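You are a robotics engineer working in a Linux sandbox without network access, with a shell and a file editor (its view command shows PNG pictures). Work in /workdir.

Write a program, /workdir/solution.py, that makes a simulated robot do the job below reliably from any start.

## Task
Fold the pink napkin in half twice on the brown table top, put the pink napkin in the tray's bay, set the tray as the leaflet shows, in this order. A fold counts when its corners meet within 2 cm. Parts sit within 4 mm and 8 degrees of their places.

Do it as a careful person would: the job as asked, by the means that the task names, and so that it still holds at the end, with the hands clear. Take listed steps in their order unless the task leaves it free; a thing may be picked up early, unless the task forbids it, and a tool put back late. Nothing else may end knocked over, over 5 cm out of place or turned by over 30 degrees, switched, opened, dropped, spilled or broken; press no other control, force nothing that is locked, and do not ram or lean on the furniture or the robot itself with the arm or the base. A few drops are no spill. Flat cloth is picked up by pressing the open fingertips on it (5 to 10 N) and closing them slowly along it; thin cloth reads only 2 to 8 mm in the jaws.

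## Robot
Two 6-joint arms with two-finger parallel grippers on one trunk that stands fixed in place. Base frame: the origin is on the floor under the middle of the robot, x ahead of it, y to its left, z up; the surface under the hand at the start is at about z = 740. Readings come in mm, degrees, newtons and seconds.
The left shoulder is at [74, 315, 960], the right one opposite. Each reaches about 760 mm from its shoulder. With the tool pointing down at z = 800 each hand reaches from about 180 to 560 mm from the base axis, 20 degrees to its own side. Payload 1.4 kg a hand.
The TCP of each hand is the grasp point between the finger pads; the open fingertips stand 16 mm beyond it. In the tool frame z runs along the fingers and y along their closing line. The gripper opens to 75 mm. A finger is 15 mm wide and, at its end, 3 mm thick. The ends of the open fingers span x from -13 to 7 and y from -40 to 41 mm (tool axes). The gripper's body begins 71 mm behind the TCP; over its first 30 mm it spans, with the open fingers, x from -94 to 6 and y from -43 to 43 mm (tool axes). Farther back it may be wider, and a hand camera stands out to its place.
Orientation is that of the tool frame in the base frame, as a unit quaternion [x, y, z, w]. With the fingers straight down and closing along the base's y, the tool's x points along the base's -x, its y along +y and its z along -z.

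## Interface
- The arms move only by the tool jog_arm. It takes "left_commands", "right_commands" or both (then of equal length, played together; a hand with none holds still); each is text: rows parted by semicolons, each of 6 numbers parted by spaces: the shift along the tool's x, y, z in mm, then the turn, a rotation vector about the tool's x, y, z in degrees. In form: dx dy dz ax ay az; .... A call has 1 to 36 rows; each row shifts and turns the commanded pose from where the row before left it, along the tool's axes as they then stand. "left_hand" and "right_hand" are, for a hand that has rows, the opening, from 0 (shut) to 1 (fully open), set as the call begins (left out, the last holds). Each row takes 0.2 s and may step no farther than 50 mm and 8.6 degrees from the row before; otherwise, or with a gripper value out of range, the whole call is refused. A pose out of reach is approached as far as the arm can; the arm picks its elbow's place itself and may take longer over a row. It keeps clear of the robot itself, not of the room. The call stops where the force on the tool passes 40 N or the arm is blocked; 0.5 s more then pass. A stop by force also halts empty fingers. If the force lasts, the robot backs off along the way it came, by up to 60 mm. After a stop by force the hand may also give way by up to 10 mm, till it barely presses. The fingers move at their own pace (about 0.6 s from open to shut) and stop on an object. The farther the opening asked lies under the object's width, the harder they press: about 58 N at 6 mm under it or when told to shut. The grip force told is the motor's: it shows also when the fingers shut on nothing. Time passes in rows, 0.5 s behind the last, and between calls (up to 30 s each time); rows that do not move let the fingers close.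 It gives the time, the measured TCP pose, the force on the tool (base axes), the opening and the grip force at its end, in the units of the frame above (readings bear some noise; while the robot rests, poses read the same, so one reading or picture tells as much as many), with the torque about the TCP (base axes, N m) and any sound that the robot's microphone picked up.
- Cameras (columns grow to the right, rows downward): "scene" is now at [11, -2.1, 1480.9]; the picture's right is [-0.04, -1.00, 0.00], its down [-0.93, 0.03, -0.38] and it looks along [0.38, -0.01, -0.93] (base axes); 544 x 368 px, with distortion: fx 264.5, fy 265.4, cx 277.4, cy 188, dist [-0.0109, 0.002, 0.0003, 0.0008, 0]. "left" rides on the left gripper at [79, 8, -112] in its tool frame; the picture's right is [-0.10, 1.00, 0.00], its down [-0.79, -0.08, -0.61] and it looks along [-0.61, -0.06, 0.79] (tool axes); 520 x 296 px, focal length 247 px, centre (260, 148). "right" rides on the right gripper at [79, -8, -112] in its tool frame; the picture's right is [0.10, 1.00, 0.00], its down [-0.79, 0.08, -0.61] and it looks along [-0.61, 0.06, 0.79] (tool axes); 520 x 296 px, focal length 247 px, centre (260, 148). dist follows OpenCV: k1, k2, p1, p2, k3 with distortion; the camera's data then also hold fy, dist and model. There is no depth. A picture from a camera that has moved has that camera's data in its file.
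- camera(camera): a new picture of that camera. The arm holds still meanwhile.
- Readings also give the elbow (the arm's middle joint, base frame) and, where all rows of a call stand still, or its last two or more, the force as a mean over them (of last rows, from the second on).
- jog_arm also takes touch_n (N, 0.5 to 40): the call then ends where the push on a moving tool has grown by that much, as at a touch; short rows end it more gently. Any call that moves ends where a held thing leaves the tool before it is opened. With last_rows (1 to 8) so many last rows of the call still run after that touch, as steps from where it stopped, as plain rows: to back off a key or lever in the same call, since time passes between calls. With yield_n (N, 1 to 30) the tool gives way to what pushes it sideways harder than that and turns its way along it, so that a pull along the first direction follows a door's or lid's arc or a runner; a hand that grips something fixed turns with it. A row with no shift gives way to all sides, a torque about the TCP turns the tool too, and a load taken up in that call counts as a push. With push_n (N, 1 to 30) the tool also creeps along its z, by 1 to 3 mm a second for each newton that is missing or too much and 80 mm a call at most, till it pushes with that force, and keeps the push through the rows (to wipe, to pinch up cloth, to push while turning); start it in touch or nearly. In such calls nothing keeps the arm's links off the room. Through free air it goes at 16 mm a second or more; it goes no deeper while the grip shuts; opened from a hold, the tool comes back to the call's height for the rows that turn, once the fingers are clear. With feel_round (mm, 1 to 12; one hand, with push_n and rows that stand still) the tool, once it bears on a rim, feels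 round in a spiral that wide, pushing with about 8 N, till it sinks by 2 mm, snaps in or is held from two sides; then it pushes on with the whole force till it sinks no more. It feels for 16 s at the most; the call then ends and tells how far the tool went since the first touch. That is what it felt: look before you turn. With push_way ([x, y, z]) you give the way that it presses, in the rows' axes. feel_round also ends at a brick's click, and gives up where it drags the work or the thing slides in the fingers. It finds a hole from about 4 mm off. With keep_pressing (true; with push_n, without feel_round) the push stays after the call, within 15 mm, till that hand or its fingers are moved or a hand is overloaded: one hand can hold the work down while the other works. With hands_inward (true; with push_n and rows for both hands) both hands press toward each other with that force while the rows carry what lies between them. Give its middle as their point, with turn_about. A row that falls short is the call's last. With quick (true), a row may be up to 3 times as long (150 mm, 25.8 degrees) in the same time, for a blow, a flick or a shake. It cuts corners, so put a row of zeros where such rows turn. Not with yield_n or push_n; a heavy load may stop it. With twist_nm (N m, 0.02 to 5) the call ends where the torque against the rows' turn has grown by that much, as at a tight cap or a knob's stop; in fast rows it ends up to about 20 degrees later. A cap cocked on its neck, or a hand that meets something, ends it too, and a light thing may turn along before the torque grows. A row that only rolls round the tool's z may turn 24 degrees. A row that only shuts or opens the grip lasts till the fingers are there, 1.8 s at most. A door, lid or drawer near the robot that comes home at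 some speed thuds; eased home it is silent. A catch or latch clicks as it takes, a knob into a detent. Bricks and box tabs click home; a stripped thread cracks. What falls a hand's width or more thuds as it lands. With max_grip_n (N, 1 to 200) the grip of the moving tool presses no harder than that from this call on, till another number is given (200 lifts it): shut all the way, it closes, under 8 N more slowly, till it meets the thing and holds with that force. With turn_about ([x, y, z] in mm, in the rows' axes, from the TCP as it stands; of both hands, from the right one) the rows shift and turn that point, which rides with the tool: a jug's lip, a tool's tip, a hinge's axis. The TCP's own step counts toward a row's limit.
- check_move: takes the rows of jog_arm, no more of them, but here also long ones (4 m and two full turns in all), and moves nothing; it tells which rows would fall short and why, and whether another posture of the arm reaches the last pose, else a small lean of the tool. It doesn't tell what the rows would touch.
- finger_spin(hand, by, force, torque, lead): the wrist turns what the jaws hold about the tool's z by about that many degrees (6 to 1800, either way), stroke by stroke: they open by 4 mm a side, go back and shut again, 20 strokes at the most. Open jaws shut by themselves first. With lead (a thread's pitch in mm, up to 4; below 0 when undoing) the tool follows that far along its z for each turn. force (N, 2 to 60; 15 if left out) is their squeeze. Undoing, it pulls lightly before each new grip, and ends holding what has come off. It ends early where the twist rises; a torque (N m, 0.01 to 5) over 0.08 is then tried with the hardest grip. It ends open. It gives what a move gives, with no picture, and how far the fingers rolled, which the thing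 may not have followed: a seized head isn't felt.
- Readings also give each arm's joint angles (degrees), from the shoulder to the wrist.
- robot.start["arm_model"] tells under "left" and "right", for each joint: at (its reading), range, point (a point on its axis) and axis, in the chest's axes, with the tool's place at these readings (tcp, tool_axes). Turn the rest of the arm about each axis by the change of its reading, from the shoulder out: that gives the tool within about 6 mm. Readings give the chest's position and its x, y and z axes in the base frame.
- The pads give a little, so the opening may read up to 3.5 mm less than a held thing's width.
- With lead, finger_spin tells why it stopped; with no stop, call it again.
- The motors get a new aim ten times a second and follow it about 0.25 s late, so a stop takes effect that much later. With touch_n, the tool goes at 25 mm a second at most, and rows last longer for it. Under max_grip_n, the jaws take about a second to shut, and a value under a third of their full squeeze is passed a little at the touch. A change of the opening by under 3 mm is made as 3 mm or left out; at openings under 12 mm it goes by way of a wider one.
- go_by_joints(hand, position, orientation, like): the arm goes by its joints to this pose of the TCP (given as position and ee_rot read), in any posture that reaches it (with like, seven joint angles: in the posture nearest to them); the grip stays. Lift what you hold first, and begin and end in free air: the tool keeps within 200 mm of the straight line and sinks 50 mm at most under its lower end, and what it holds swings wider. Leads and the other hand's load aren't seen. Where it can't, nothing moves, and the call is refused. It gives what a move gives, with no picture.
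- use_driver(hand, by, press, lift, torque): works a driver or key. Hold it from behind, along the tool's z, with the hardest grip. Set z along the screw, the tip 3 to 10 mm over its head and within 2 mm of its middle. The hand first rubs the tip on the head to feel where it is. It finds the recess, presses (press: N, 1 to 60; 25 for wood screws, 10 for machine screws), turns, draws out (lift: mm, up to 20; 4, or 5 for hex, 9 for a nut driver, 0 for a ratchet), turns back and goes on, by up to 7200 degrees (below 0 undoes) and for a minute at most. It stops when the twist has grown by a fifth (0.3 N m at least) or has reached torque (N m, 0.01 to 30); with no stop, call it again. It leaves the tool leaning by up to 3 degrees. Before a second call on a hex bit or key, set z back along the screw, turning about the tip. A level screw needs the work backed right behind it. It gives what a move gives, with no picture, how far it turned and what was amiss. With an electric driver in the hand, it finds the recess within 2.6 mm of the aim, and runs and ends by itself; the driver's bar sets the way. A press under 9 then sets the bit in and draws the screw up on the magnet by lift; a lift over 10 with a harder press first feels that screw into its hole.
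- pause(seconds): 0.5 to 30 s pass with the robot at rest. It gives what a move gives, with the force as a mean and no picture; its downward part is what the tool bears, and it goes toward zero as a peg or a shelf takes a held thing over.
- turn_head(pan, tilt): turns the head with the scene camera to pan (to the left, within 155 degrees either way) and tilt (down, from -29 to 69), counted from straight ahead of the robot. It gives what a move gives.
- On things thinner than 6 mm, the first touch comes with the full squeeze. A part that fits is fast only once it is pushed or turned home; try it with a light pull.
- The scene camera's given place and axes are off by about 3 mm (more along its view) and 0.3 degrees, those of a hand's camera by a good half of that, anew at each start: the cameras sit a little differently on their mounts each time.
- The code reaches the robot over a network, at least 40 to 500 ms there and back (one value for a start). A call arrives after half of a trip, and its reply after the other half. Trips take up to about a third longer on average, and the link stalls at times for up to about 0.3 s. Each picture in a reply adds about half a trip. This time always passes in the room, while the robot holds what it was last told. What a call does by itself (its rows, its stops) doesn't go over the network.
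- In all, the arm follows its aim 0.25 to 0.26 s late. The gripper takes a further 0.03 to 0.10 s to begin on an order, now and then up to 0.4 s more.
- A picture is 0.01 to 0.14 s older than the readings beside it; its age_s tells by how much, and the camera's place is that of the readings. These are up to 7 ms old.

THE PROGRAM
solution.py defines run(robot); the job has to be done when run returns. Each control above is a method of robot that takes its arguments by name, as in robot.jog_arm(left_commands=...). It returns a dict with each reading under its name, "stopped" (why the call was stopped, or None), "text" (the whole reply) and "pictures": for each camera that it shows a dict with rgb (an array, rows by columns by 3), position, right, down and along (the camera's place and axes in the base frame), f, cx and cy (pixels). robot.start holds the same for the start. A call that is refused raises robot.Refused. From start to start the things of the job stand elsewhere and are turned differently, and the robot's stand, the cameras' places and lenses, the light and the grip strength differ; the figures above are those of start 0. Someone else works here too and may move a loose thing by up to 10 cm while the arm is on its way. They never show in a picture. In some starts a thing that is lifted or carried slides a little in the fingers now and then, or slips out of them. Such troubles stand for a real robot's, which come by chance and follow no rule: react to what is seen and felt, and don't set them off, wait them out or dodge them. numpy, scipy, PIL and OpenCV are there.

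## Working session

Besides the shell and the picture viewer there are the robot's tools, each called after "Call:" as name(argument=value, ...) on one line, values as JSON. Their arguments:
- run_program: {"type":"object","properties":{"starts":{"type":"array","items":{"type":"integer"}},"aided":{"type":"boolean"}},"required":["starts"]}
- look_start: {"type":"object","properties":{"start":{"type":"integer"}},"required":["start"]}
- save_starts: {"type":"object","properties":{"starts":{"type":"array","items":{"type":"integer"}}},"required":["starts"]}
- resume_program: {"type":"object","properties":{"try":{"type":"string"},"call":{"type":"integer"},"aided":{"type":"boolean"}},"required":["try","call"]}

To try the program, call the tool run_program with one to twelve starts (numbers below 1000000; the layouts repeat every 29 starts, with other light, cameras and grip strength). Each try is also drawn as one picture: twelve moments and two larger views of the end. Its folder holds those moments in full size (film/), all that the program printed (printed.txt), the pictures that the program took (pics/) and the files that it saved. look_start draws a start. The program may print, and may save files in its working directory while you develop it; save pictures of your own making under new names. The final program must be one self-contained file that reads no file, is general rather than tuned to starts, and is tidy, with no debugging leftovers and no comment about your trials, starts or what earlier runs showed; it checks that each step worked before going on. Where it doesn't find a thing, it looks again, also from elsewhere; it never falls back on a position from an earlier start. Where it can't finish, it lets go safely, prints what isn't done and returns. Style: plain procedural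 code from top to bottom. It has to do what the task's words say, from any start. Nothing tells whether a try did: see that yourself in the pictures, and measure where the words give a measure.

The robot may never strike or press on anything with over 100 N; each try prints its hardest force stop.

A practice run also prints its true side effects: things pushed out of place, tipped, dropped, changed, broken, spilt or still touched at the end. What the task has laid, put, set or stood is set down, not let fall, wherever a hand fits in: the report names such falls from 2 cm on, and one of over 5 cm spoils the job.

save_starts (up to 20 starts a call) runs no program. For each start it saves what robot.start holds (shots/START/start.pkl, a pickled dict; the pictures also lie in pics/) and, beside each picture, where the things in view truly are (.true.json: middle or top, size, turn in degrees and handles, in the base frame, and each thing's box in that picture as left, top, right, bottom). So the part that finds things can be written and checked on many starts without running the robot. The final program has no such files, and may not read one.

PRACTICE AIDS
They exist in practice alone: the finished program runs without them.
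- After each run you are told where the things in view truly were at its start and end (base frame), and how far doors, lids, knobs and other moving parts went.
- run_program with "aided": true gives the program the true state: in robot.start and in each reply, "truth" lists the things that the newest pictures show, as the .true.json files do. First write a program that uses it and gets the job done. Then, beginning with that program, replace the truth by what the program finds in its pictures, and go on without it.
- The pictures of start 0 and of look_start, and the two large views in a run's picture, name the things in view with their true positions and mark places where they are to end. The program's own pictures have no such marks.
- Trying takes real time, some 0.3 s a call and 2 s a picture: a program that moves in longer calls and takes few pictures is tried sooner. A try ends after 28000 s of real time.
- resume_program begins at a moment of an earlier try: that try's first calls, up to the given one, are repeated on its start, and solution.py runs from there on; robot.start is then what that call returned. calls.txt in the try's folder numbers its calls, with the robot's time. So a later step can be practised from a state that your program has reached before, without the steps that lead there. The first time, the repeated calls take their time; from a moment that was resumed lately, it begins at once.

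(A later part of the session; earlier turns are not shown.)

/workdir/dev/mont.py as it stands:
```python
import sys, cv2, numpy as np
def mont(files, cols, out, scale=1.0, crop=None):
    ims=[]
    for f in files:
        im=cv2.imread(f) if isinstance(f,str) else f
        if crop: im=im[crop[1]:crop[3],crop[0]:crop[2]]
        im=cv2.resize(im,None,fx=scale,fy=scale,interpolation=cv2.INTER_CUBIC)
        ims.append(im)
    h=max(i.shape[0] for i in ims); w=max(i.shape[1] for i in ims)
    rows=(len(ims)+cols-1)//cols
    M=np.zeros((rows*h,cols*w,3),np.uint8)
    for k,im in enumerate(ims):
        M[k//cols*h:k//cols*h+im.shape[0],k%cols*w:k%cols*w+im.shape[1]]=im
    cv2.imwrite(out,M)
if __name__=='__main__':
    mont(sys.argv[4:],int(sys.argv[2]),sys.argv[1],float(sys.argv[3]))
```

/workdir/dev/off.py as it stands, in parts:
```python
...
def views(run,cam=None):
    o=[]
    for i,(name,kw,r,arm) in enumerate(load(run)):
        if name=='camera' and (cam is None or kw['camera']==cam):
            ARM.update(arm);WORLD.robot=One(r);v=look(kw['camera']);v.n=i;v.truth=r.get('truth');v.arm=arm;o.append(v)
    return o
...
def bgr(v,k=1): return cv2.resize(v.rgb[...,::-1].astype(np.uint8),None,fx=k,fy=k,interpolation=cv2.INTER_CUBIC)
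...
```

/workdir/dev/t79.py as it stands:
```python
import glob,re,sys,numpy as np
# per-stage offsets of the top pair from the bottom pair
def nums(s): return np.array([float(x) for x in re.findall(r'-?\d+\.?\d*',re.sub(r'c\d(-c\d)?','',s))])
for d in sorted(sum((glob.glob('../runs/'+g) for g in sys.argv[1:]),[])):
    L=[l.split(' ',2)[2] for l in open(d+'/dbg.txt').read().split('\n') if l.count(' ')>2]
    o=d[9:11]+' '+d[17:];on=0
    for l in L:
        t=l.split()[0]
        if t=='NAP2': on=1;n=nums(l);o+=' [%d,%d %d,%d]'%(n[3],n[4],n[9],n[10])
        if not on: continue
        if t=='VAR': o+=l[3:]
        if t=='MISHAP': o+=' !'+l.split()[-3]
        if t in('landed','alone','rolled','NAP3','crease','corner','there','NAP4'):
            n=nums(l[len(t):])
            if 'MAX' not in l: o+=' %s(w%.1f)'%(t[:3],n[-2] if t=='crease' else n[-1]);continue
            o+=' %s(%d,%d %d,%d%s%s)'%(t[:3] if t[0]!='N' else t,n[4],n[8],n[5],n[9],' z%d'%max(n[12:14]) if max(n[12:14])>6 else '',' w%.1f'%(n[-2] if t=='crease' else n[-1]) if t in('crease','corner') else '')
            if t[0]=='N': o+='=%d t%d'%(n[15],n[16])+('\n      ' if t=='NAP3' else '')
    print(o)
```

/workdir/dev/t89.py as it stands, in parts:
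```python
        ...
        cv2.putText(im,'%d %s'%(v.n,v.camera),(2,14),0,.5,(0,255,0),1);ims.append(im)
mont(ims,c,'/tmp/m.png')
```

Call:
run_program(starts=[494,495,499,501,504,506,507,509,512,514,517,521], aided=true)

```text
start 494: the program ran to its end; ended at 1391 s after 759 calls; force stops 0; side effects: none; picture: runs/079_start494/film.png
truly, at the start (base frame, mm): pink napkin middle [391.0, -7.0, 740.0], its own corners [[236.0, 171.0, 741.0], [216.0, -152.0, 741.0], [538.0, -177.0, 742.0], [556.0, 145.0, 746.0]], 100% lying open; brown table top top [540.0, 0.0, 740.0], turned -90.0 degrees; tray's bay top [315.0, -325.0, 748.0], turned -90.0 degrees; toasting flute middle [230.0, 414.0, 799.0], turned 43.0 degrees; copper bottle sleeve middle [201.0, 209.0, 762.0], turned -179.0 degrees; slim vase middle [594.0, 345.0, 782.0], turned -37.0 degrees; toasting flute middle [472.0, 445.0, 799.0], turned 22.0 degrees; small sparkling wine bottle middle [278.0, 215.0, 832.0], turned -94.0 degrees; silk rose middle [205.0, 303.0, 749.0], turned 112.0 degrees; rose block middle [360.0, 385.0, 761.0], turned -90.0 degrees; oak toast tray middle [350.0, -325.0, 754.0], turned -90.0 degrees; leaflet middle [654.0, 77.0, 873.0], turned -88.0 degrees
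truly, at the end (base frame, mm): pink napkin middle [329.0, -339.0, 751.0], its own corners [[410.0, -255.0, 750.0], [402.0, -258.0, 751.0], [406.0, -277.0, 751.0], [406.0, -263.0, 749.0]], 28% lying open; brown table top top [540.0, 0.0, 740.0], turned -90.0 degrees; tray's bay top [315.0, -325.0, 748.0], turned -90.0 degrees; toasting flute middle [452.0, -223.0, 807.0], turned 167.0 degrees; copper bottle sleeve middle [453.0, -293.0, 770.0], turned 142.0 degrees; slim vase middle [453.0, -365.0, 790.0], turned -50.0 degrees; toasting flute middle [452.0, -427.0, 807.0], turned -9.0 degrees; small sparkling wine bottle middle [453.0, -293.0, 844.0], turned -164.0 degrees; silk rose middle [452.0, -366.0, 820.0], turned 79.0 degrees; rose block middle [360.0, 385.0, 761.0], turned -90.0 degrees; oak toast tray middle [350.0, -325.0, 754.0], turned -90.0 degrees

start 495: the program ran to its end; ended at 1188 s after 636 calls; force stops 0; side effects: none; picture: runs/079_start495/film.png
truly, at the start (base frame, mm): pink napkin middle [458.0, -47.0, 740.0], its own corners [[290.0, 119.0, 741.0], [295.0, -205.0, 741.0], [618.0, -205.0, 742.0], [613.0, 117.0, 741.0]], 100% lying open; brown table top top [640.0, -50.0, 740.0], turned -90.0 degrees; tray's bay top [415.0, -375.0, 748.0], turned -90.0 degrees; toasting flute middle [422.0, 195.0, 799.0], turned 22.0 degrees; copper bottle sleeve middle [312.0, 185.0, 762.0], turned -170.0 degrees; slim vase middle [331.0, 293.0, 782.0], turned 145.0 degrees; toasting flute middle [482.0, 460.0, 799.0], turned -135.0 degrees; small sparkling wine bottle middle [583.0, 229.0, 832.0], turned 134.0 degrees; silk rose middle [473.0, 407.0, 749.0], turned -99.0 degrees; rose block middle [460.0, 335.0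, 761.0], turned -90.0 degrees; oak toast tray middle [450.0, -375.0, 754.0], turned -90.0 degrees
truly, at the end (base frame, mm): pink napkin middle [418.0, -382.0, 751.0], its own corners [[482.0, -290.0, 749.0], [488.0, -298.0, 750.0], [488.0, -305.0, 751.0], [483.0, -298.0, 749.0]], 27% lying open; brown table top top [640.0, -50.0, 740.0], turned -90.0 degrees; tray's bay top [415.0, -375.0, 748.0], turned -90.0 degrees; toasting flute middle [552.0, -273.0, 807.0], turned -117.0 degrees; copper bottle sleeve middle [552.0, -342.0, 770.0], turned 170.0 degrees; slim vase middle [553.0, -414.0, 790.0], turned -173.0 degrees; toasting flute middle [552.0, -477.0, 807.0], turned 174.0 degrees; small sparkling wine bottle middle [553.0, -342.0, 844.0], turned 54.0 degrees; silk rose middle [552.0, -414.0, 820.0], turned 123.0 degrees; rose block middle [460.0, 335.0, 761.0], turned -90.0 degrees; oak toast tray middle [450.0, -375.0, 754.0], turned -90.0 degrees

start 499: the program ran to its end; ended at 1559 s after 790 calls; force stops 0; side effects: none; picture: runs/079_start499/film.png
truly, at the start (base frame, mm): pink napkin middle [566.0, 45.0, 740.0], its own corners [[401.0, 214.0, 741.0], [400.0, -109.0, 741.0], [722.0, -116.0, 744.0], [724.0, 206.0, 741.0]], 100% lying open; brown table top top [690.0, 50.0, 740.0], turned -90.0 degrees; tray's bay top [465.0, -275.0, 748.0], turned -90.0 degrees; toasting flute middle [682.0, 405.0, 799.0], turned 106.0 degrees; copper bottle sleeve middle [443.0, 311.0, 762.0], turned 62.0 degrees; slim vase middle [442.0, 495.0, 782.0], turned -53.0 degrees; toasting flute middle [606.0, 280.0, 799.0], turned 132.0 degrees; small sparkling wine bottle middle [528.0, 261.0, 832.0], turned -83.0 degrees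; silk rose middle [589.0, 500.0, 749.0], turned -17.0 degrees; rose block middle [510.0, 435.0, 761.0], turned -90.0 degrees; oak toast tray middle [500.0, -275.0, 754.0], turned -90.0 degrees
truly, at the end (base frame, mm): pink napkin middle [473.0, -287.0, 751.0], its own corners [[542.0, -203.0, 750.0], [545.0, -204.0, 750.0], [543.0, -208.0, 751.0], [540.0, -205.0, 749.0]], 27% lying open; brown table top top [690.0, 50.0, 740.0], turned -90.0 degrees; tray's bay top [465.0, -277.0, 748.0], turned -90.0 degrees; toasting flute middle [602.0, -380.0, 807.0], turned 75.0 degrees; copper bottle sleeve middle [603.0, -246.0, 770.0], turned -35.0 degrees; slim vase middle [603.0, -317.0, 790.0], turned -63.0 degrees; toasting flute middle [603.0, -175.0, 807.0], turned -7.0 degrees; small sparkling wine bottle middle [603.0, -247.0, 844.0], turned -157.0 degrees; silk rose middle [602.0, -317.0, 820.0], turned 48.0 degrees; rose block middle [510.0, 435.0, 761.0], turned -90.0 degrees
A mishap: the sleeve has slipped out.
A mishap: the rose has slipped out.
A mishap: the rose has slipped out.
A mishap: the rose has slipped out.

start 501: the program ran to its end; ended at 1210 s after 669 calls; force stops 0; side effects: none; picture: runs/079_start501/film.png
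truly, at the start (base frame, mm): pink napkin middle [530.0, -10.0, 740.0], its own corners [[373.0, 166.0, 741.0], [357.0, -157.0, 741.0], [678.0, -178.0, 743.0], [695.0, 144.0, 741.0]], 100% lying open; brown table top top [690.0, 0.0, 740.0], turned -90.0 degrees; tray's bay top [465.0, -325.0, 748.0], turned -90.0 degrees; toasting flute middle [579.0, 256.0, 799.0], turned -102.0 degrees; copper bottle sleeve middle [343.0, 218.0, 762.0], turned 179.0 degrees; slim vase middle [408.0, 386.0, 782.0], turned -73.0 degrees; toasting flute middle [441.0, 288.0, 799.0], turned -103.0 degrees; small sparkling wine bottle middle [749.0, 272.0, 832.0], turned -163.0 degrees; silk rose middle [669.0, 370.0, 749.0], turned -100.0 degrees; rose block middle [510.0, 385.0, 761.0], turned -90.0 degrees; oak toast tray middle [500.0, -325.0, 754.0], turned -90.0 degrees
truly, at the end (base frame, mm): pink napkin middle [469.0, -332.0, 752.0], its own corners [[545.0, -254.0, 749.0], [546.0, -256.0, 750.0], [549.0, -262.0, 750.0], [546.0, -259.0, 749.0]], 26% lying open; brown table top top [690.0, 0.0, 740.0], turned -90.0 degrees; tray's bay top [465.0, -325.0, 748.0], turned -90.0 degrees; toasting flute middle [602.0, -223.0, 807.0], turned 117.0 degrees; copper bottle sleeve middle [601.0, -292.0, 770.0], turned 148.0 degrees; slim vase middle [603.0, -365.0, 790.0], turned -111.0 degrees; toasting flute middle [603.0, -427.0, 807.0], turned -124.0 degrees; small sparkling wine bottle middle [601.0, -292.0, 844.0], turned 146.0 degrees; silk rose middle [604.0, -364.0, 820.0], turned 122.0 degrees; rose block middle [510.0, 385.0, 761.0], turned -90.0 degrees; oak toast tray middle [500.0, -325.0, 754.0], turned -90.0 degrees
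A mishap: stopped in row 2 (left hand): the arm was blocked; the commanded pose is now the measured one.

start 504: the program ran to its end; ended at 1278 s after 654 calls; force stops 0; side effects: none; picture: runs/079_start504/film.png
truly, at the start (base frame, mm): pink napkin middle [425.0, 54.0, 740.0], its own corners [[260.0, 224.0, 741.0], [258.0, -100.0, 741.0], [581.0, -109.0, 742.0], [584.0, 215.0, 741.0]], 100% lying open; brown table top top [590.0, 50.0, 740.0], turned -90.0 degrees; tray's bay top [365.0, -275.0, 748.0], turned -90.0 degrees; toasting flute middle [357.0, 271.0, 799.0], turned -171.0 degrees; copper bottle sleeve middle [250.0, 291.0, 762.0], turned -137.0 degrees; slim vase middle [561.0, 456.0, 782.0], turned 146.0 degrees; toasting flute middle [517.0, 287.0, 799.0], turned 173.0 degrees; small sparkling wine bottle middle [326.0, 409.0, 832.0], turned -156.0 degrees; silk rose middle [501.0, 424.0, 749.0], turned 68.0 degrees; rose block middle [414.0, 376.0, 761.0], turned -85.0 degrees; oak toast tray middle [400.0, -275.0, 754.0], turned -90.0 degrees
truly, at the end (base frame, mm): pink napkin middle [372.0, -280.0, 752.0], its own corners [[446.0, -195.0, 749.0], [448.0, -205.0, 750.0], [448.0, -211.0, 751.0], [447.0, -203.0, 749.0]], 27% lying open; brown table top top [590.0, 50.0, 740.0], turned -90.0 degrees; tray's bay top [365.0, -276.0, 748.0], turned -90.0 degrees; toasting flute middle [503.0, -174.0, 807.0], turned 77.0 degrees; copper bottle sleeve middle [502.0, -244.0, 770.0], turned 74.0 degrees; slim vase middle [503.0, -315.0, 790.0], turned 96.0 degrees; toasting flute middle [502.0, -378.0, 807.0], turned 177.0 degrees; small sparkling wine bottle middle [502.0, -243.0, 844.0], turned 111.0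 degrees; silk rose middle [502.0, -315.0, 820.0], turned 66.0 degrees; rose block middle [414.0, 376.0, 761.0], turned -85.0 degrees; oak toast tray middle [400.0, -276.0, 754.0], turned -90.0 degrees

start 506: the program ran to its end; ended at 1901 s after 975 calls; force stops 0; side effects: toast flute is still touched; picture: runs/079_start506/film.png
truly, at the start (base frame, mm): pink napkin middle [444.0, -39.0, 740.0], its own corners [[278.0, 129.0, 741.0], [279.0, -194.0, 741.0], [601.0, -199.0, 743.0], [601.0, 123.0, 741.0]], 100% lying open; brown table top top [640.0, -50.0, 740.0], turned -90.0 degrees; tray's bay top [415.0, -375.0, 748.0], turned -90.0 degrees; toasting flute middle [445.0, 158.0, 799.0], turned 94.0 degrees; copper bottle sleeve middle [393.0, 252.0, 762.0], turned -13.0 degrees; slim vase middle [615.0, 168.0, 782.0], turned 174.0 degrees; toasting flute middle [484.0, 230.0, 799.0], turned -159.0 degrees; small sparkling wine bottle middle [342.0, 347.0, 832.0], turned -97.0 degrees; silk rose middle [518.0, 426.0, 749.0], turned 141.0 degrees; rose block middle [460.0, 335.0, 761.0], turned -90.0 degrees; oak toast tray middle [450.0, -375.0, 754.0], turned -90.0 degrees
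truly, at the end (base frame, mm): pink napkin middle [420.0, -386.0, 751.0], its own corners [[499.0, -306.0, 749.0], [497.0, -307.0, 751.0], [495.0, -311.0, 752.0], [495.0, -312.0, 749.0]], 26% lying open; brown table top top [640.0, -50.0, 740.0], turned -90.0 degrees; tray's bay top [415.0, -375.0, 748.0], turned -90.0 degrees; toasting flute middle [407.0, -101.0, 818.0], turned 27.0 degrees; copper bottle sleeve middle [553.0, -342.0, 770.0], turned -123.0 degrees; slim vase middle [552.0, -413.0, 790.0], turned 124.0 degrees; toasting flute middle [552.0, -273.0, 807.0], turned 69.0 degrees; small sparkling wine bottle middle [553.0, -342.0, 844.0], turned 166.0 degrees; silk rose middle [551.0, -413.0, 820.0], turned 75.0 degrees; oak toast tray middle [450.0, -375.0, 754.0], turned -90.0 degrees; rose block middle [460.0, 335.0, 761.0], turned -90.0 degrees; leaflet middle [808.0, -20.0, 873.0], turned -74.0 degrees
A mishap: the flute does not go in.
A mishap: the flute does not go in.

start 507: the program ran to its end; ended at 1479 s after 707 calls; force stops 0; side effects: none; picture: runs/079_start507/film.png
truly, at the start (base frame, mm): pink napkin middle [525.0, -96.0, 740.0], its own corners [[360.0, 74.0, 741.0], [358.0, -250.0, 741.0], [681.0, -259.0, 742.0], [684.0, 65.0, 741.0]], 100% lying open; brown table top top [690.0, -100.0, 740.0], turned -90.0 degrees; tray's bay top [465.0, -425.0, 748.0], turned -90.0 degrees; toasting flute middle [362.0, 231.0, 799.0], turned 100.0 degrees; copper bottle sleeve middle [398.0, 328.0, 762.0], turned -61.0 degrees; slim vase middle [658.0, 325.0, 782.0], turned 38.0 degrees; toasting flute middle [516.0, 144.0, 799.0], turned 151.0 degrees; small sparkling wine bottle middle [661.0,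 153.0, 832.0], turned 83.0 degrees; silk rose middle [381.0, 156.0, 749.0], turned 83.0 degrees; rose block middle [510.0, 285.0, 761.0], turned -90.0 degrees; oak toast tray middle [500.0, -425.0, 754.0], turned -90.0 degrees
truly, at the end (base frame, mm): pink napkin middle [469.0, -438.0, 752.0], its own corners [[553.0, -375.0, 750.0], [564.0, -383.0, 749.0], [562.0, -383.0, 750.0], [556.0, -383.0, 749.0]], 26% lying open; brown table top top [690.0, -100.0, 740.0], turned -90.0 degrees; tray's bay top [465.0, -425.0, 748.0], turned -90.0 degrees; toasting flute middle [602.0, -527.0, 807.0], turned 79.0 degrees; copper bottle sleeve middle [602.0, -393.0, 770.0], turned -134.0 degrees; slim vase middle [603.0, -464.0, 790.0], turned 2.0 degrees; toasting flute middle [602.0, -323.0, 807.0], turned 9.0 degrees; small sparkling wine bottle middle [601.0, -392.0, 844.0], turned 14.0 degrees; silk rose middle [602.0, -465.0, 820.0], turned 119.0 degrees; oak toast tray middle [500.0, -425.0, 754.0], turned -90.0 degrees; rose block middle [510.0, 285.0, 761.0], turned -90.0 degrees
A mishap: the fingers have missed the sleeve.

start 509: the program ran to its end; ended at 1900 s after 964 calls; force stops 0; side effects: toast flute is still touched; picture: runs/079_start509/film.png
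truly, at the start (base frame, mm): pink napkin middle [525.0, 4.0, 740.0], its own corners [[360.0, 174.0, 741.0], [358.0, -150.0, 741.0], [681.0, -159.0, 742.0], [684.0, 165.0, 741.0]], 100% lying open; brown table top top [690.0, 0.0, 740.0], turned -90.0 degrees; tray's bay top [465.0, -325.0, 748.0], turned -90.0 degrees; toasting flute middle [453.0, 302.0, 799.0], turned 121.0 degrees; copper bottle sleeve middle [668.0, 258.0, 762.0], turned -72.0 degrees; slim vase middle [411.0, 373.0, 782.0], turned -29.0 degrees; toasting flute middle [364.0, 223.0, 799.0], turned -146.0 degrees; small sparkling wine bottle middle [758.0, 259.0, 832.0], turned 18.0 degrees; silk rose middle [532.0, 156.0, 750.0], turned 134.0 degrees; rose block middle [510.0, 385.0, 761.0], turned -90.0 degrees; oak toast tray middle [500.0, -325.0, 754.0], turned -90.0 degrees
truly, at the end (base frame, mm): pink napkin middle [465.0, -330.0, 751.0], its own corners [[533.0, -243.0, 750.0], [542.0, -251.0, 750.0], [541.0, -257.0, 751.0], [530.0, -247.0, 749.0]], 27% lying open; brown table top top [690.0, 0.0, 740.0], turned -90.0 degrees; tray's bay top [465.0, -325.0, 748.0], turned -90.0 degrees; toasting flute middle [453.0, 302.0, 799.0], turned 121.0 degrees; copper bottle sleeve middle [602.0, -292.0, 770.0], turned 175.0 degrees; slim vase middle [603.0, -365.0, 790.0], turned -7.0 degrees; toasting flute middle [435.0, -51.0, 799.0], turned -144.0 degrees; small sparkling wine bottle middle [602.0, -292.0, 844.0], turned -64.0 degrees; silk rose middle [603.0, -364.0, 820.0], turned -9.0 degrees; oak toast tray middle [500.0, -325.0, 754.0], turned -90.0 degrees; rose block middle [510.0, 385.0, 761.0], turned -90.0 degrees
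A mishap: stopped in row 2 (left hand): the arm was blocked; the commanded pose is now the measured one.
A mishap: the bottle has swung too far in the fingers.
A mishap: the bottle has swung too far in the fingers.
A mishap: the rose has slipped out.
A mishap: no hand can take the rose.

start 512: the program ran to its end; ended at 1338 s after 717 calls; force stops 0; side effects: none; picture: runs/079_start512/film.png
truly, at the start (base frame, mm): pink napkin middle [399.0, -110.0, 740.0], its own corners [[238.0, 63.0, 741.0], [229.0, -260.0, 741.0], [551.0, -275.0, 742.0], [561.0, 47.0, 741.0]], 100% lying open; brown table top top [590.0, -100.0, 740.0], turned -90.0 degrees; tray's bay top [365.0, -425.0, 748.0], turned -90.0 degrees; toasting flute middle [309.0, 113.0, 799.0], turned 35.0 degrees; copper bottle sleeve middle [695.0, 143.0, 762.0], turned -71.0 degrees; slim vase middle [494.0, 233.0, 782.0], turned 52.0 degrees; toasting flute middle [458.0, 368.0, 799.0], turned -93.0 degrees; small sparkling wine bottle middle [363.0, 192.0, 832.0], turned 88.0 degrees; silk rose middle [379.0, 351.0, 750.0], turned 76.0 degrees; rose block middle [388.0, 309.0, 761.0], turned -87.0 degrees; oak toast tray middle [400.0, -425.0, 754.0], turned -90.0 degrees
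truly, at the end (base frame, mm): pink napkin middle [368.0, -436.0, 751.0], its own corners [[447.0, -355.0, 751.0], [442.0, -360.0, 751.0], [441.0, -365.0, 752.0], [443.0, -357.0, 749.0]], 27% lying open; brown table top top [590.0, -100.0, 740.0], turned -90.0 degrees; tray's bay top [365.0, -425.0, 748.0], turned -90.0 degrees; toasting flute middle [502.0, -322.0, 807.0], turned -55.0 degrees; copper bottle sleeve middle [503.0, -392.0, 770.0], turned -142.0 degrees; slim vase middle [503.0, -463.0, 790.0], turned 41.0 degrees; toasting flute middle [502.0, -526.0, 807.0], turned -131.0 degrees; small sparkling wine bottle middle [503.0, -392.0, 844.0], turned 19.0 degrees; silk rose middle [502.0, -462.0, 820.0], turned -160.0 degrees; oak toast tray middle [400.0, -424.0, 754.0], turned -90.0 degrees; rose block middle [388.0, 308.0, 761.0], turned -87.0 degrees
A mishap: the rose has not stayed where it was put.

start 514: the program ran to its end; ended at 1342 s after 696 calls; force stops 0; side effects: none; picture: runs/079_start514/film.png
truly, at the start (base frame, mm): pink napkin middle [533.0, -9.0, 740.0], its own corners [[370.0, 162.0, 741.0], [365.0, -162.0, 741.0], [687.0, -172.0, 743.0], [693.0, 150.0, 741.0]], 100% lying open; brown table top top [690.0, 0.0, 740.0], turned -90.0 degrees; tray's bay top [465.0, -325.0, 748.0], turned -90.0 degrees; toasting flute middle [594.0, 264.0, 799.0], turned -78.0 degrees; copper bottle sleeve middle [510.0, 268.0, 762.0], turned -69.0 degrees; slim vase middle [505.0, 510.0, 782.0], turned -66.0 degrees; toasting flute middle [742.0, 350.0, 799.0], turned -63.0 degrees; small sparkling wine bottle middle [432.0, 391.0, 832.0], turned 82.0 degrees; silk rose middle [397.0, 270.0, 749.0], turned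 -180.0 degrees; rose block middle [510.0, 385.0, 761.0], turned -90.0 degrees; oak toast tray middle [500.0, -325.0, 754.0], turned -90.0 degrees
truly, at the end (base frame, mm): pink napkin middle [468.0, -333.0, 751.0], its own corners [[538.0, -248.0, 749.0], [541.0, -254.0, 750.0], [541.0, -257.0, 751.0], [539.0, -252.0, 749.0]], 26% lying open; brown table top top [690.0, 0.0, 740.0], turned -90.0 degrees; tray's bay top [465.0, -325.0, 748.0], turned -90.0 degrees; toasting flute middle [603.0, -223.0, 807.0], turned 165.0 degrees; copper bottle sleeve middle [602.0, -293.0, 770.0], turned -141.0 degrees; slim vase middle [603.0, -364.0, 790.0], turned -116.0 degrees; toasting flute middle [603.0, -427.0, 807.0], turned -95.0 degrees; small sparkling wine bottle middle [602.0, -294.0, 844.0], turned -2.0 degrees; silk rose middle [602.0, -364.0, 820.0], turned 77.0 degrees; rose block middle [510.0, 385.0, 761.0], turned -90.0 degrees; oak toast tray middle [500.0, -325.0, 754.0], turned -90.0 degrees
A mishap: the bottle has swung too far in the fingers.

start 517: the program ran to its end; ended at 1378 s after 657 calls; force stops 0; side effects: none; picture: runs/079_start517/film.png
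truly, at the start (base frame, mm): pink napkin middle [532.0, -49.0, 740.0], its own corners [[367.0, 120.0, 741.0], [366.0, -203.0, 741.0], [688.0, -210.0, 744.0], [690.0, 112.0, 741.0]], 100% lying open; brown table top top [640.0, -50.0, 740.0], turned -90.0 degrees; tray's bay top [415.0, -375.0, 748.0], turned -90.0 degrees; toasting flute middle [425.0, 430.0, 799.0], turned 76.0 degrees; copper bottle sleeve middle [329.0, 192.0, 762.0], turned -61.0 degrees; slim vase middle [639.0, 226.0, 782.0], turned -89.0 degrees; toasting flute middle [423.0, 184.0, 799.0], turned 94.0 degrees; small sparkling wine bottle middle [618.0, 318.0, 832.0], turned -68.0 degrees; silk rose middle [305.0, 357.0, 749.0], turned 65.0 degrees; rose block middle [460.0, 335.0, 761.0], turned -90.0 degrees; oak toast tray middle [450.0, -375.0, 754.0], turned -90.0 degrees
truly, at the end (base frame, mm): pink napkin middle [415.0, -382.0, 753.0], its own corners [[491.0, -311.0, 749.0], [497.0, -310.0, 750.0], [497.0, -309.0, 751.0], [495.0, -317.0, 749.0]], 27% lying open; brown table top top [640.0, -50.0, 740.0], turned -90.0 degrees; tray's bay top [415.0, -375.0, 748.0], turned -90.0 degrees; toasting flute middle [552.0, -477.0, 807.0], turned 27.0 degrees; copper bottle sleeve middle [551.0, -343.0, 770.0], turned -102.0 degrees; slim vase middle [552.0, -415.0, 790.0], turned -109.0 degrees; toasting flute middle [552.0, -273.0, 807.0], turned -38.0 degrees; small sparkling wine bottle middle [552.0, -343.0, 844.0], turned -149.0 degrees; silk rose middle [551.0, -416.0, 820.0], turned 112.0 degrees; rose block middle [460.0, 335.0, 761.0], turned -90.0 degrees; oak toast tray middle [450.0, -375.0, 754.0], turned -90.0 degrees

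start 521: the program ran to its end; ended at 1366 s after 758 calls; force stops 0; side effects: none; picture: runs/079_start521/film.png
truly, at the start (base frame, mm): pink napkin middle [525.0, 54.0, 740.0], its own corners [[360.0, 224.0, 741.0], [358.0, -100.0, 741.0], [681.0, -109.0, 742.0], [684.0, 215.0, 741.0]], 100% lying open; brown table top top [690.0, 50.0, 740.0], turned -90.0 degrees; tray's bay top [465.0, -275.0, 748.0], turned -90.0 degrees; toasting flute middle [417.0, 344.0, 799.0], turned -91.0 degrees; copper bottle sleeve middle [434.0, 274.0, 762.0], turned -180.0 degrees; slim vase middle [411.0, 470.0, 782.0], turned 0.0 degrees; toasting flute middle [557.0, 300.0, 799.0], turned 33.0 degrees; small sparkling wine bottle middle [672.0, 304.0, 832.0], turned 148.0 degrees; silk rose middle [499.0, 189.0, 750.0], turned 112.0 degrees; rose block middle [510.0, 435.0, 761.0], turned -90.0 degrees; oak toast tray middle [500.0, -275.0, 754.0], turned -90.0 degrees
truly, at the end (base frame, mm): pink napkin middle [469.0, -289.0, 752.0], its own corners [[542.0, -205.0, 750.0], [541.0, -209.0, 751.0], [540.0, -214.0, 753.0], [542.0, -213.0, 749.0]], 26% lying open; brown table top top [690.0, 50.0, 740.0], turned -90.0 degrees; tray's bay top [465.0, -276.0, 748.0], turned -90.0 degrees; toasting flute middle [602.0, -379.0, 807.0], turned -133.0 degrees; copper bottle sleeve middle [602.0, -245.0, 770.0], turned 158.0 degrees; slim vase middle [603.0, -315.0, 790.0], turned -56.0 degrees; toasting flute middle [603.0, -175.0, 807.0], turned -121.0 degrees; small sparkling wine bottle middle [602.0, -246.0, 844.0], turned 62.0 degrees; silk rose middle [602.0, -315.0, 820.0], turned 76.0 degrees; rose block middle [510.0, 435.0, 761.0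], turned -90.0 degrees
A mishap: the fingers have missed the rose.
```

```bash
cd /workdir/dev; python3 t79.py '079*' | cut -c1-200; python3 t91.py '079*' 2>&1 | grep land | tr -s ' \t' ' ' | cut -c1-170; grep -h -e rock ../runs/079_start49*/dbg.txt | cut -c1-60 | head -32
```

```text
79 494 [742,-3 0,-5] cre(w1.9) cor(w2.2) lan(-14,-46 -23,-51 z47) alo(-11,-45 -20,-50 z45) NAP3(-9,-2 -12,-6)=13 t24
       cre(-8,-3 -10,-8 w1.9) cor(-9,-2 -9,-6 w8.4) alo(-9,-3 -10,-7) the(-8,-3 -4,-22) NAP4(-8,-3 -4,-22)=22 t28
79 495 [742,-2 0,-2] cre(w1.7) cor(w1.9) lan(3,-43 1,-47 z43) alo(5,-41 3,-47 z41) NAP3(6,-5 9,-11)=14 t24
       cre(6,-4 10,-11 w2.4) cor(6,-5 6,-13 w2.4) alo(6,-5 6,-13) the(6,-8 6,-15) NAP4(6,-8 6,-15)=16 t31
79 499 [742,-3 0,-5] cre(w1.8) cor(w2.2) lan(-7,-35 -12,-39 z41) alo(0,-35 -6,-39 z38) NAP3(3,5 3,0)=10 t20
       cre(2,5 3,0 w2.9) cor(3,1 1,-3 w2.5) alo(3,1 1,-3) the(4,-1 2,-6) NAP4(4,-1 1,-5)=6 t28 !has !has !has !has
79 501 [741,1 2,-1] cre(w1.9) cor(w2.1) lan(-5,-40 -8,-44 z50) alo(-4,-39 -7,-43 z51) NAP3(-2,1 1,-4)=6 t27
       cre(-1,0 2,-4 w3.5) cor(1,0 5,-6 w3.3) alo(1,-1 5,-7) the(2,-2 4,-8) NAP4(2,-2 4,-8)=9 t30 !the
79 504 [741,1 1,-4] cre(w1.9) cor(w2.3) lan(-5,-49 -10,-52 z46) alo(-2,-49 -7,-53 z48) NAP3(0,-8 2,-12)=12 t28
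       cre(0,-8 2,-12 w1.9) cor(1,-8 3,-14 w2.7) alo(1,-8 3,-14) the(2,-10 3,-15) NAP4(2,-9 3,-15)=15 t35
79 506 [741,-2 2,-5] cre(w1.9) cor(w1.9) lan(-12,-39 -18,-43 z43) alo(-8,-39 -15,-43 z41) NAP3(-6,1 -7,-3 z7)=10 t25
       cre(-5,1 -6,-4 w2.3) cor(-4,1 -6,-4 w3.0) alo(-4,1 -6,-4) the(-1,-1 -3,-5) NAP4(-2,-2 -4,-5)=8 t26 !not !not
79 507 [744,5 -2,-2] cre(w1.8) cor(w2.1) lan(-5,-39 -10,-43 z40) alo(0,-41 -4,-45 z40) NAP3(7,-3 8,-6)=11 t38
       cre(9,-5 11,-9 w2.4) cor(11,-4 12,-8 w3.0) alo(11,-4 12,-7) the(10,-8 8,-9) NAP4(11,-8 9,-8)=13 t37 !missed
79 509 [742,-3 0,-3] cre(w1.8) cor(w2.1) lan(3,-42 0,-47 z39) alo(7,-40 4,-45 z42) NAP3(6,-4 9,-10)=13 t25
       cre(7,-4 10,-12 w1.8) cor(6,-4 8,-12 w2.9) alo(6,-4 8,-12) the(9,-7 9,-14) NAP4(9,-8 9,-14)=16 t28 !in !in !has !take
79 512 [744,-4 -2,-3] cre(w1.8) cor(w2.0) lan(-14,-38 -20,-41 z45) alo(-13,-43 -18,-46 z40) NAP3(-7,0 -7,-4)=8 t28
       cre(-5,0 -6,-5 w1.8) cor(-4,-5 -5,-9 w3.2) alo(-5,-5 -5,-9) the(-5,-5 -6,-9) NAP4(-5,-5 -6,-9)=10 t31 !it
79 514 [742,-2 0,-2] cre(w1.9) cor(w2.2) lan(-5,-42 -10,-46 z49) alo(0,-40 -5,-43 z49) NAP3(5,-1 4,-5)=8 t26
       cre(6,-1 6,-5 w2.8) cor(3,-3 2,-7 w2.5) alo(3,-3 2,-7) the(2,-6 2,-10) NAP4(3,-6 3,-9)=9 t31 !in
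79 517 [743,5 -1,-1] cre(w2.0) cor(w2.2) lan(-4,-37 -7,-42 z44) alo(1,-38 -2,-42 z40) NAP3(0,0 4,-2)=8 t37
       cre(3,0 8,-3 w3.7) cor(7,-1 10,0 w2.6) alo(7,-1 9,0) the(6,0 7,1) NAP4(6,0 7,2)=8 t36
79 521 [743,0 -1,-3] cre(w1.9) cor(w2.1) lan(-14,-36 -21,-41 z41) alo(-7,-44 -14,-49 z40) NAP3(-6,-3 -6,-7 z10)=13 t28
       cre(-4,-4 -4,-8 w2.9) cor(-3,-4 -2,-8 w2.4) alo(-3,-4 -3,-9) the(-1,-4 -2,-9) NAP4(-1,-4 -2,-8)=8 t32 !missed
079 494 land [-2 -3 1] pre [ 2 -1 -1] open [ 2 -1 -1] n 4 drag [0 0] x [ 0 -9 -12 -3] y [ 0 -2 -6 -7] z [ 0 1 2 -1] MAX 13.6
#119 t243   rock l 0.31 12 r 0.28 11
#120 t244   rock l -0.29 9 r -0.20 9
#121 t245   rock l -0.17 14 r -0.22 11
#122 t246   rock l 0.38 14 r -0.18 12
#123 t247   rock l 0.20 11 r 0.32 13
#148 t316   rock l 0.26 9 r 0.21 7
#149 t317   rock l -0.20 7 r -0.24 8
#150 t318   rock l -0.21 10 r -0.14 9
#151 t319   rock l 0.22 9 r 0.25 10
#152 t320   rock l 0.13 8 r 0.18 8
#60 t133   rock l 0.32 10 r 0.24 11
#61 t134   rock l -0.19 9 r -0.20 8
#62 t135   rock l -0.19 10 r -0.26 12
#63 t136   rock l -0.12 11 r 0.37 11
#64 t137   rock l 0.23 11 r 0.11 8
#91 t207   rock l 0.21 7 r 0.11 7
#92 t208   rock l -0.17 8 r 0.11 8
#93 t209   rock l -0.22 10 r 0.11 7
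#94 t210   rock l 0.09 10 r 0.12 9
#95 t211   rock l 0.08 10 r 0.14 8
#86 t183   rock l -0.04 7 r 0.26 10
#87 t184   rock l -0.05 8 r -0.25 10
#88 t185   rock l -0.05 9 r -0.09 12
#88 t185   rock l -0.05 9 r -0.09 12
#88 t185   rock l -0.05 9 r -0.09 12
#114 t254   rock l 0.26 9 r 0.24 9
#115 t255   rock l -0.24 7 r -0.20 8
#116 t256   rock l -0.26 11 r 0.24 11
#117 t257   rock l 0.36 10 r -0.14 9
#118 t258   rock l 0.17 8 r -0.22 10
```

```bash
cd /workdir/runs; grep -v -e slide -e rock 079_start506/dbg.txt | cut -c1-170 | awk '/CHECKPOINT 8/{f=1} f' | grep -v -e 'run up' | head -120
```

```text
#568 t1123 CHECKPOINT 8
#573 t1134 plan left flute h55 p35 w69 485,230 to 400,-109 room 31
#577 t1143 confirm 0.80 [-0.9 -0.2  3.1]
#581 t1151 gripped 42.9 of 45.0
#586 t1160   load 0.85 1 [2.3 1.1 1.8] tilt [-0.6 -0.7]
#591 t1168   lags [0.4 2.8 4.8 7.8]
#596 t1175 left flute 0.93 3,1,1 true -3,7,0 t0
#599 t1181 plan right flute h55 p40 w69 400,-109 to 555,-277 room 47
#603 t1190 confirm 0.64 [ 0.9  2.7 -2.3]
#609 t1202 gripped 44.1 of 45.0
#614 t1214   load 0.67 1 [-0.9  0.4  4.2] tilt [ 0.5 -0.2]
#614 t1214   hole 0.51 [ -2.3 -10.8   0. ]
#614 t1214 AIM err 2,-2,-2 t1
#622 t1224   lags [-1.9 -1.2  0.7  2.6  2.1  4.6  6.9]
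#622 t1224 D touch 2
#625 t1228   load 0.76 1 [ 0.4 -0.1 -0.5] tilt [-0.4  0.6]
#625 t1228   hole 0.55 [ 1.  -1.1 -0. ]
#625 t1228 AIM err 1,1,1 t1
#642 t1251   lags [3.9 3.6 3.1 3.6 3.5 4.6 4.3 4.2 4.4 4.7 4.  4.  4.5 6.3 8.5]
#642 t1251 D low 19[4,0]
#647 t1258 left flute 0.74 -3,-5,1 true -3,4,0 t0
#647 t1258 CHECKPOINT 9
#650 t1264 plan left flute h55 p35 w69 595,303 to 400,-109 room 40
#653 t1272 confirm 0.79 [-0.7 -1.9  0. ]
#657 t1281 gripped 44.1 of 45.0
#660 t1289   load 0.86 1 [ 4.7 -3.   1.5] tilt [-1.9  1.9]
#665 t1296   lags [0.3 2.1 4.6 6.6]
#670 t1303 left flute 0.86 0,-3,1 true -5,3,0 t0
#673 t1310 plan right flute h55 p40 w69 397,-114 to 556,-481 room 47
#677 t1318 confirm 0.53 [ 1.5  4.1 -0.9]
#680 t1326 gripped 44.1 of 45.0
#685 t1341   load 0.48 6 [-5.  -5.1 -6.4] tilt [1.9 2.8]
#685 t1341   hole 0.03 [7.4 4.3 0. ]
#687 t1344   load 0.73 1 [-2.8 -0.9 -3.9] tilt [1.8 3. ]
#687 t1344   hole 0.33 [11.9  3.4  0. ]
#688 t1347 AIM err -12,5,0 t1
#694 t1355   lags [ 1.1  3.7  5.6  8.  10.3]
#694 t1355 D touch -2
#698 t1360   load 0.77 1 [-1.7 -4.8 -1. ] tilt [2.  1.9]
#698 t1360   hole 0.00 [14.5 -2.5 -0. ]
#698 t1360 AIM err -8,5,-1 t2
#709 t1382   lags [ 4.5 -0.3  1.5  3.9  3.   4.5]
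#709 t1382 D low 0[1,-1]
#710 t1388 D wob 0[-3,-1]
#714 t1392   load 0.84 1 [-0.3 -0.1 -0.6] tilt [-0.1  0.2]
#714 t1392   hole 0.00 [-19.5  16.5  -0. ]
#714 t1392 AIM err -9,3,-1 t2
#723 t1408   lags [ 0.6  0.  -0.6  1.1  3.5  5.7]
#723 t1408 D low 1[-1,3]
#724 t1415 D wob 0[-1,1]
#727 t1418   load 0.88 1 [-0.3  0.1 -1. ] tilt [ 0.2 -0.6]
#727 t1418   hole 0.00 [16.5  7.5 -0. ]
#727 t1418 AIM err -9,3,-1 t2
#735 t1434   lags [-1.5 -1.8  0.5  2.9]
#735 t1434 D low 2[0,2]
#736 t1441 D wob 1[-2,3]
#739 t1444   load 0.86 1 [-0.3 -0.2  0.4] tilt [ 0.2 -0.2]
#739 t1444   hole 0.00 [-19.5 -19.5  -0. ]
#739 t1444 AIM err -8,3,-1 t1
#745 t1454   lags [-1.3 -0.8  0.8  3.3]
#745 t1454 D low 2[1,1]
#746 t1461 D wob 1[-1,0]
#749 t1464   load 0.91 1 [-0.1  0.2 -0.2] tilt [-0.3 -0.5]
#749 t1464   hole 0.00 [-15.5  16.5  -0. ]
#749 t1464 AIM err -10,1,-2 t1
#759 t1477   lags [ 2.5  0.4 -0.6  1.1  2.3  1.8  4.1  6.   8.8]
#759 t1477 D touch 2
#762 t1480   load 0.91 1 [0.4 0.2 0.4] tilt [-0.2 -0.6]
#762 t1480   hole 0.00 [-19.5 -19.5   0. ]
#762 t1480 AIM err -11,1,0 t1
#768 t1490   lags [0.6 0.4 0.9 3.2 5.5]
#768 t1490 D low 0[1,0]
#769 t1496 D wob -2[-2,0]
#772 t1499   load 0.98 1 [-0.5 -0.8  0.2] tilt [-0.4  0.6]
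#772 t1499   hole 0.00 [-16.5  16.5   0. ]
#772 t1499 AIM err -11,-1,1 t1
#781 t1518   lags [-1.2  1.2  1.6  3.7]
#781 t1518 D low -1[0,2]
#782 t1524 D wob -2[-2,0]
#786 t1529   load 0.95 1 [0.1 0.5 0.5] tilt [ 0.3 -0.6]
#786 t1529   hole 0.00 [16.5 13.5  0. ]
#786 t1529 AIM err -10,0,3 t2
#791 t1538   lags [0.  2.4 4.5]
#791 t1538 D low -1[0,-1]
#792 t1545 D wob -2[0,0]
#794 t1548 MISHAP the flute does not go in
#800 t1564   load 0.68 1 [7.6 2.6 6.6] tilt [-4.1 -1.9]
#805 t1571   lags [ 4.   5.1  7.4 10.1]
#810 t1578 left flute 0.88 6,6,1 true 2,10,0 t0
#814 t1584 plan right flute h55 p40 w69 404,-104 to 556,-481 room 48
#816 t1590 confirm 0.67 [ 2.1  3.  -1.2]
#820 t1599 gripped 43.7 of 45.0
#827 t1615   load 0.84 1 [-0.4 -1.8  3.6] tilt [0.1 0.9]
#827 t1615   hole 0.26 [3.  4.2 0. ]
#829 t1618   load 0.81 1 [ 3.7 -1.9  3.4] tilt [0.1 1. ]
#829 t1618   hole 0.67 [8.5 1.7 0. ]
#830 t1621 AIM err -6,2,4 t1
#836 t1628   lags [-0.3  1.8  4.1  6.4  8.7]
#836 t1628 D touch -4
#839 t1631   load 0.84 1 [-5.1 -0.5 -3.2] tilt [1.6 0.6]
#839 t1631   hole 0.23 [-5.2  3.7  0. ]
#839 t1631 AIM err -4,8,-3 t2
#847 t1647   lags [-0.3  1.5  2.1  2.1  4.4]
#847 t1647 D low 2[1,-2]
#848 t1653 D wob 1[0,-4]
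#851 t1656   load 0.89 1 [-0.5  0.2 -0.4] tilt [-0.2  0.5]
#851 t1656   hole 0.23 [-6.9 -0.1  0. ]
#851 t1656 AIM err -6,5,-3 t0
#861 t1675   lags [-0.3  0.6 -0.7  0.1  2.2  4.3]
#861 t1675 D low 2[-1,0]
#862 t1681 D wob 1[-1,-1]
#865 t1684   load 0.86 1 [-0.1 -0.8  0.3] tilt [0.3 0.2]
#865 t1684   hole 0.18 [-6.8  1.1  0. ]
#865 t1684 AIM err -5,7,-3 t1
#872 t1696   lags [-0.6  0.6  0.1  2.5  4.8]
#872 t1696 D low 2[-3,0]
#873 t1703 D wob 1[-2,-1]
#876 t1706   load 0.79 1 [-0.3  0.3 -0. ] tilt [-0.2 -0. ]
#876 t1706   hole 0.17 [-5.8  2.5  0. ]
#876 t1706 AIM err -5,6,-1 t1
```

```bash
cd /workdir/dev; python3 - <<'E'
from off import *
ims=[]
for v in views('079_start506','right'):
    if v.n in (614,625,685,687,698,714,827,829,839,851):
        im=bgr(v,1.5);cv2.putText(im,'%d'%v.n,(2,14),0,.5,(0,255,0),1);ims.append(im[:300,100:680])
mont(ims,3,'/tmp/m.png')
E
grep -e AIM -e '  hole' -e MISHAP -e CHECK ../runs/079_start506/dbg.txt | tail -22 | cut -c1-100; head -3 ../runs/079_start506/dbg.txt; grep 'cal right' ../runs/079_start506/dbg.txt
```

```text
#786 t1529 AIM err -10,0,3 t2
#794 t1548 MISHAP the flute does not go in
#827 t1615   hole 0.26 [3.  4.2 0. ]
#829 t1618   hole 0.67 [8.5 1.7 0. ]
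#830 t1621 AIM err -6,2,4 t1
#839 t1631   hole 0.23 [-5.2  3.7  0. ]
#839 t1631 AIM err -4,8,-3 t2
#851 t1656   hole 0.23 [-6.9 -0.1  0. ]
#851 t1656 AIM err -6,5,-3 t0
#865 t1684   hole 0.18 [-6.8  1.1  0. ]
#865 t1684 AIM err -5,7,-3 t1
#876 t1706   hole 0.17 [-5.8  2.5  0. ]
#876 t1706 AIM err -5,6,-1 t1
#888 t1727   hole 0.20 [-5.7  1.5  0. ]
#888 t1727 AIM err -5,5,-1 t1
#900 t1742   hole 0.16 [-6.1  2.5  0. ]
#900 t1742 AIM err -7,5,2 t1
#913 t1766   hole 0.22 [-6.3  0.6  0. ]
#913 t1766 AIM err -7,3,0 t0
#924 t1788   hole 0.21 [-6.8 -0.3  0. ]
#924 t1788 AIM err -7,2,1 t1
#935 t1812 MISHAP the flute does not go in
#5 t7 fittings [642. -56. 740.] leaf [720. -50.  15.] 0.67 tray [ 453.4 -378.8   -0.1] 0.19 301
#20 t41 cal left 7 [ -1.4  -0.3   0.3  -5.5  -2.6  -1.6 -25.4  -3.4   0.9  -4.5   2.8   2. ] miss 0.40
#23 t50 survey lost
#46 t112 cal right 7 [-0.1 -0.7  2.   1.   0.2 -0.7 12.6 -3.1  1.1 -5.   0.1  2.4] miss 0.42
```

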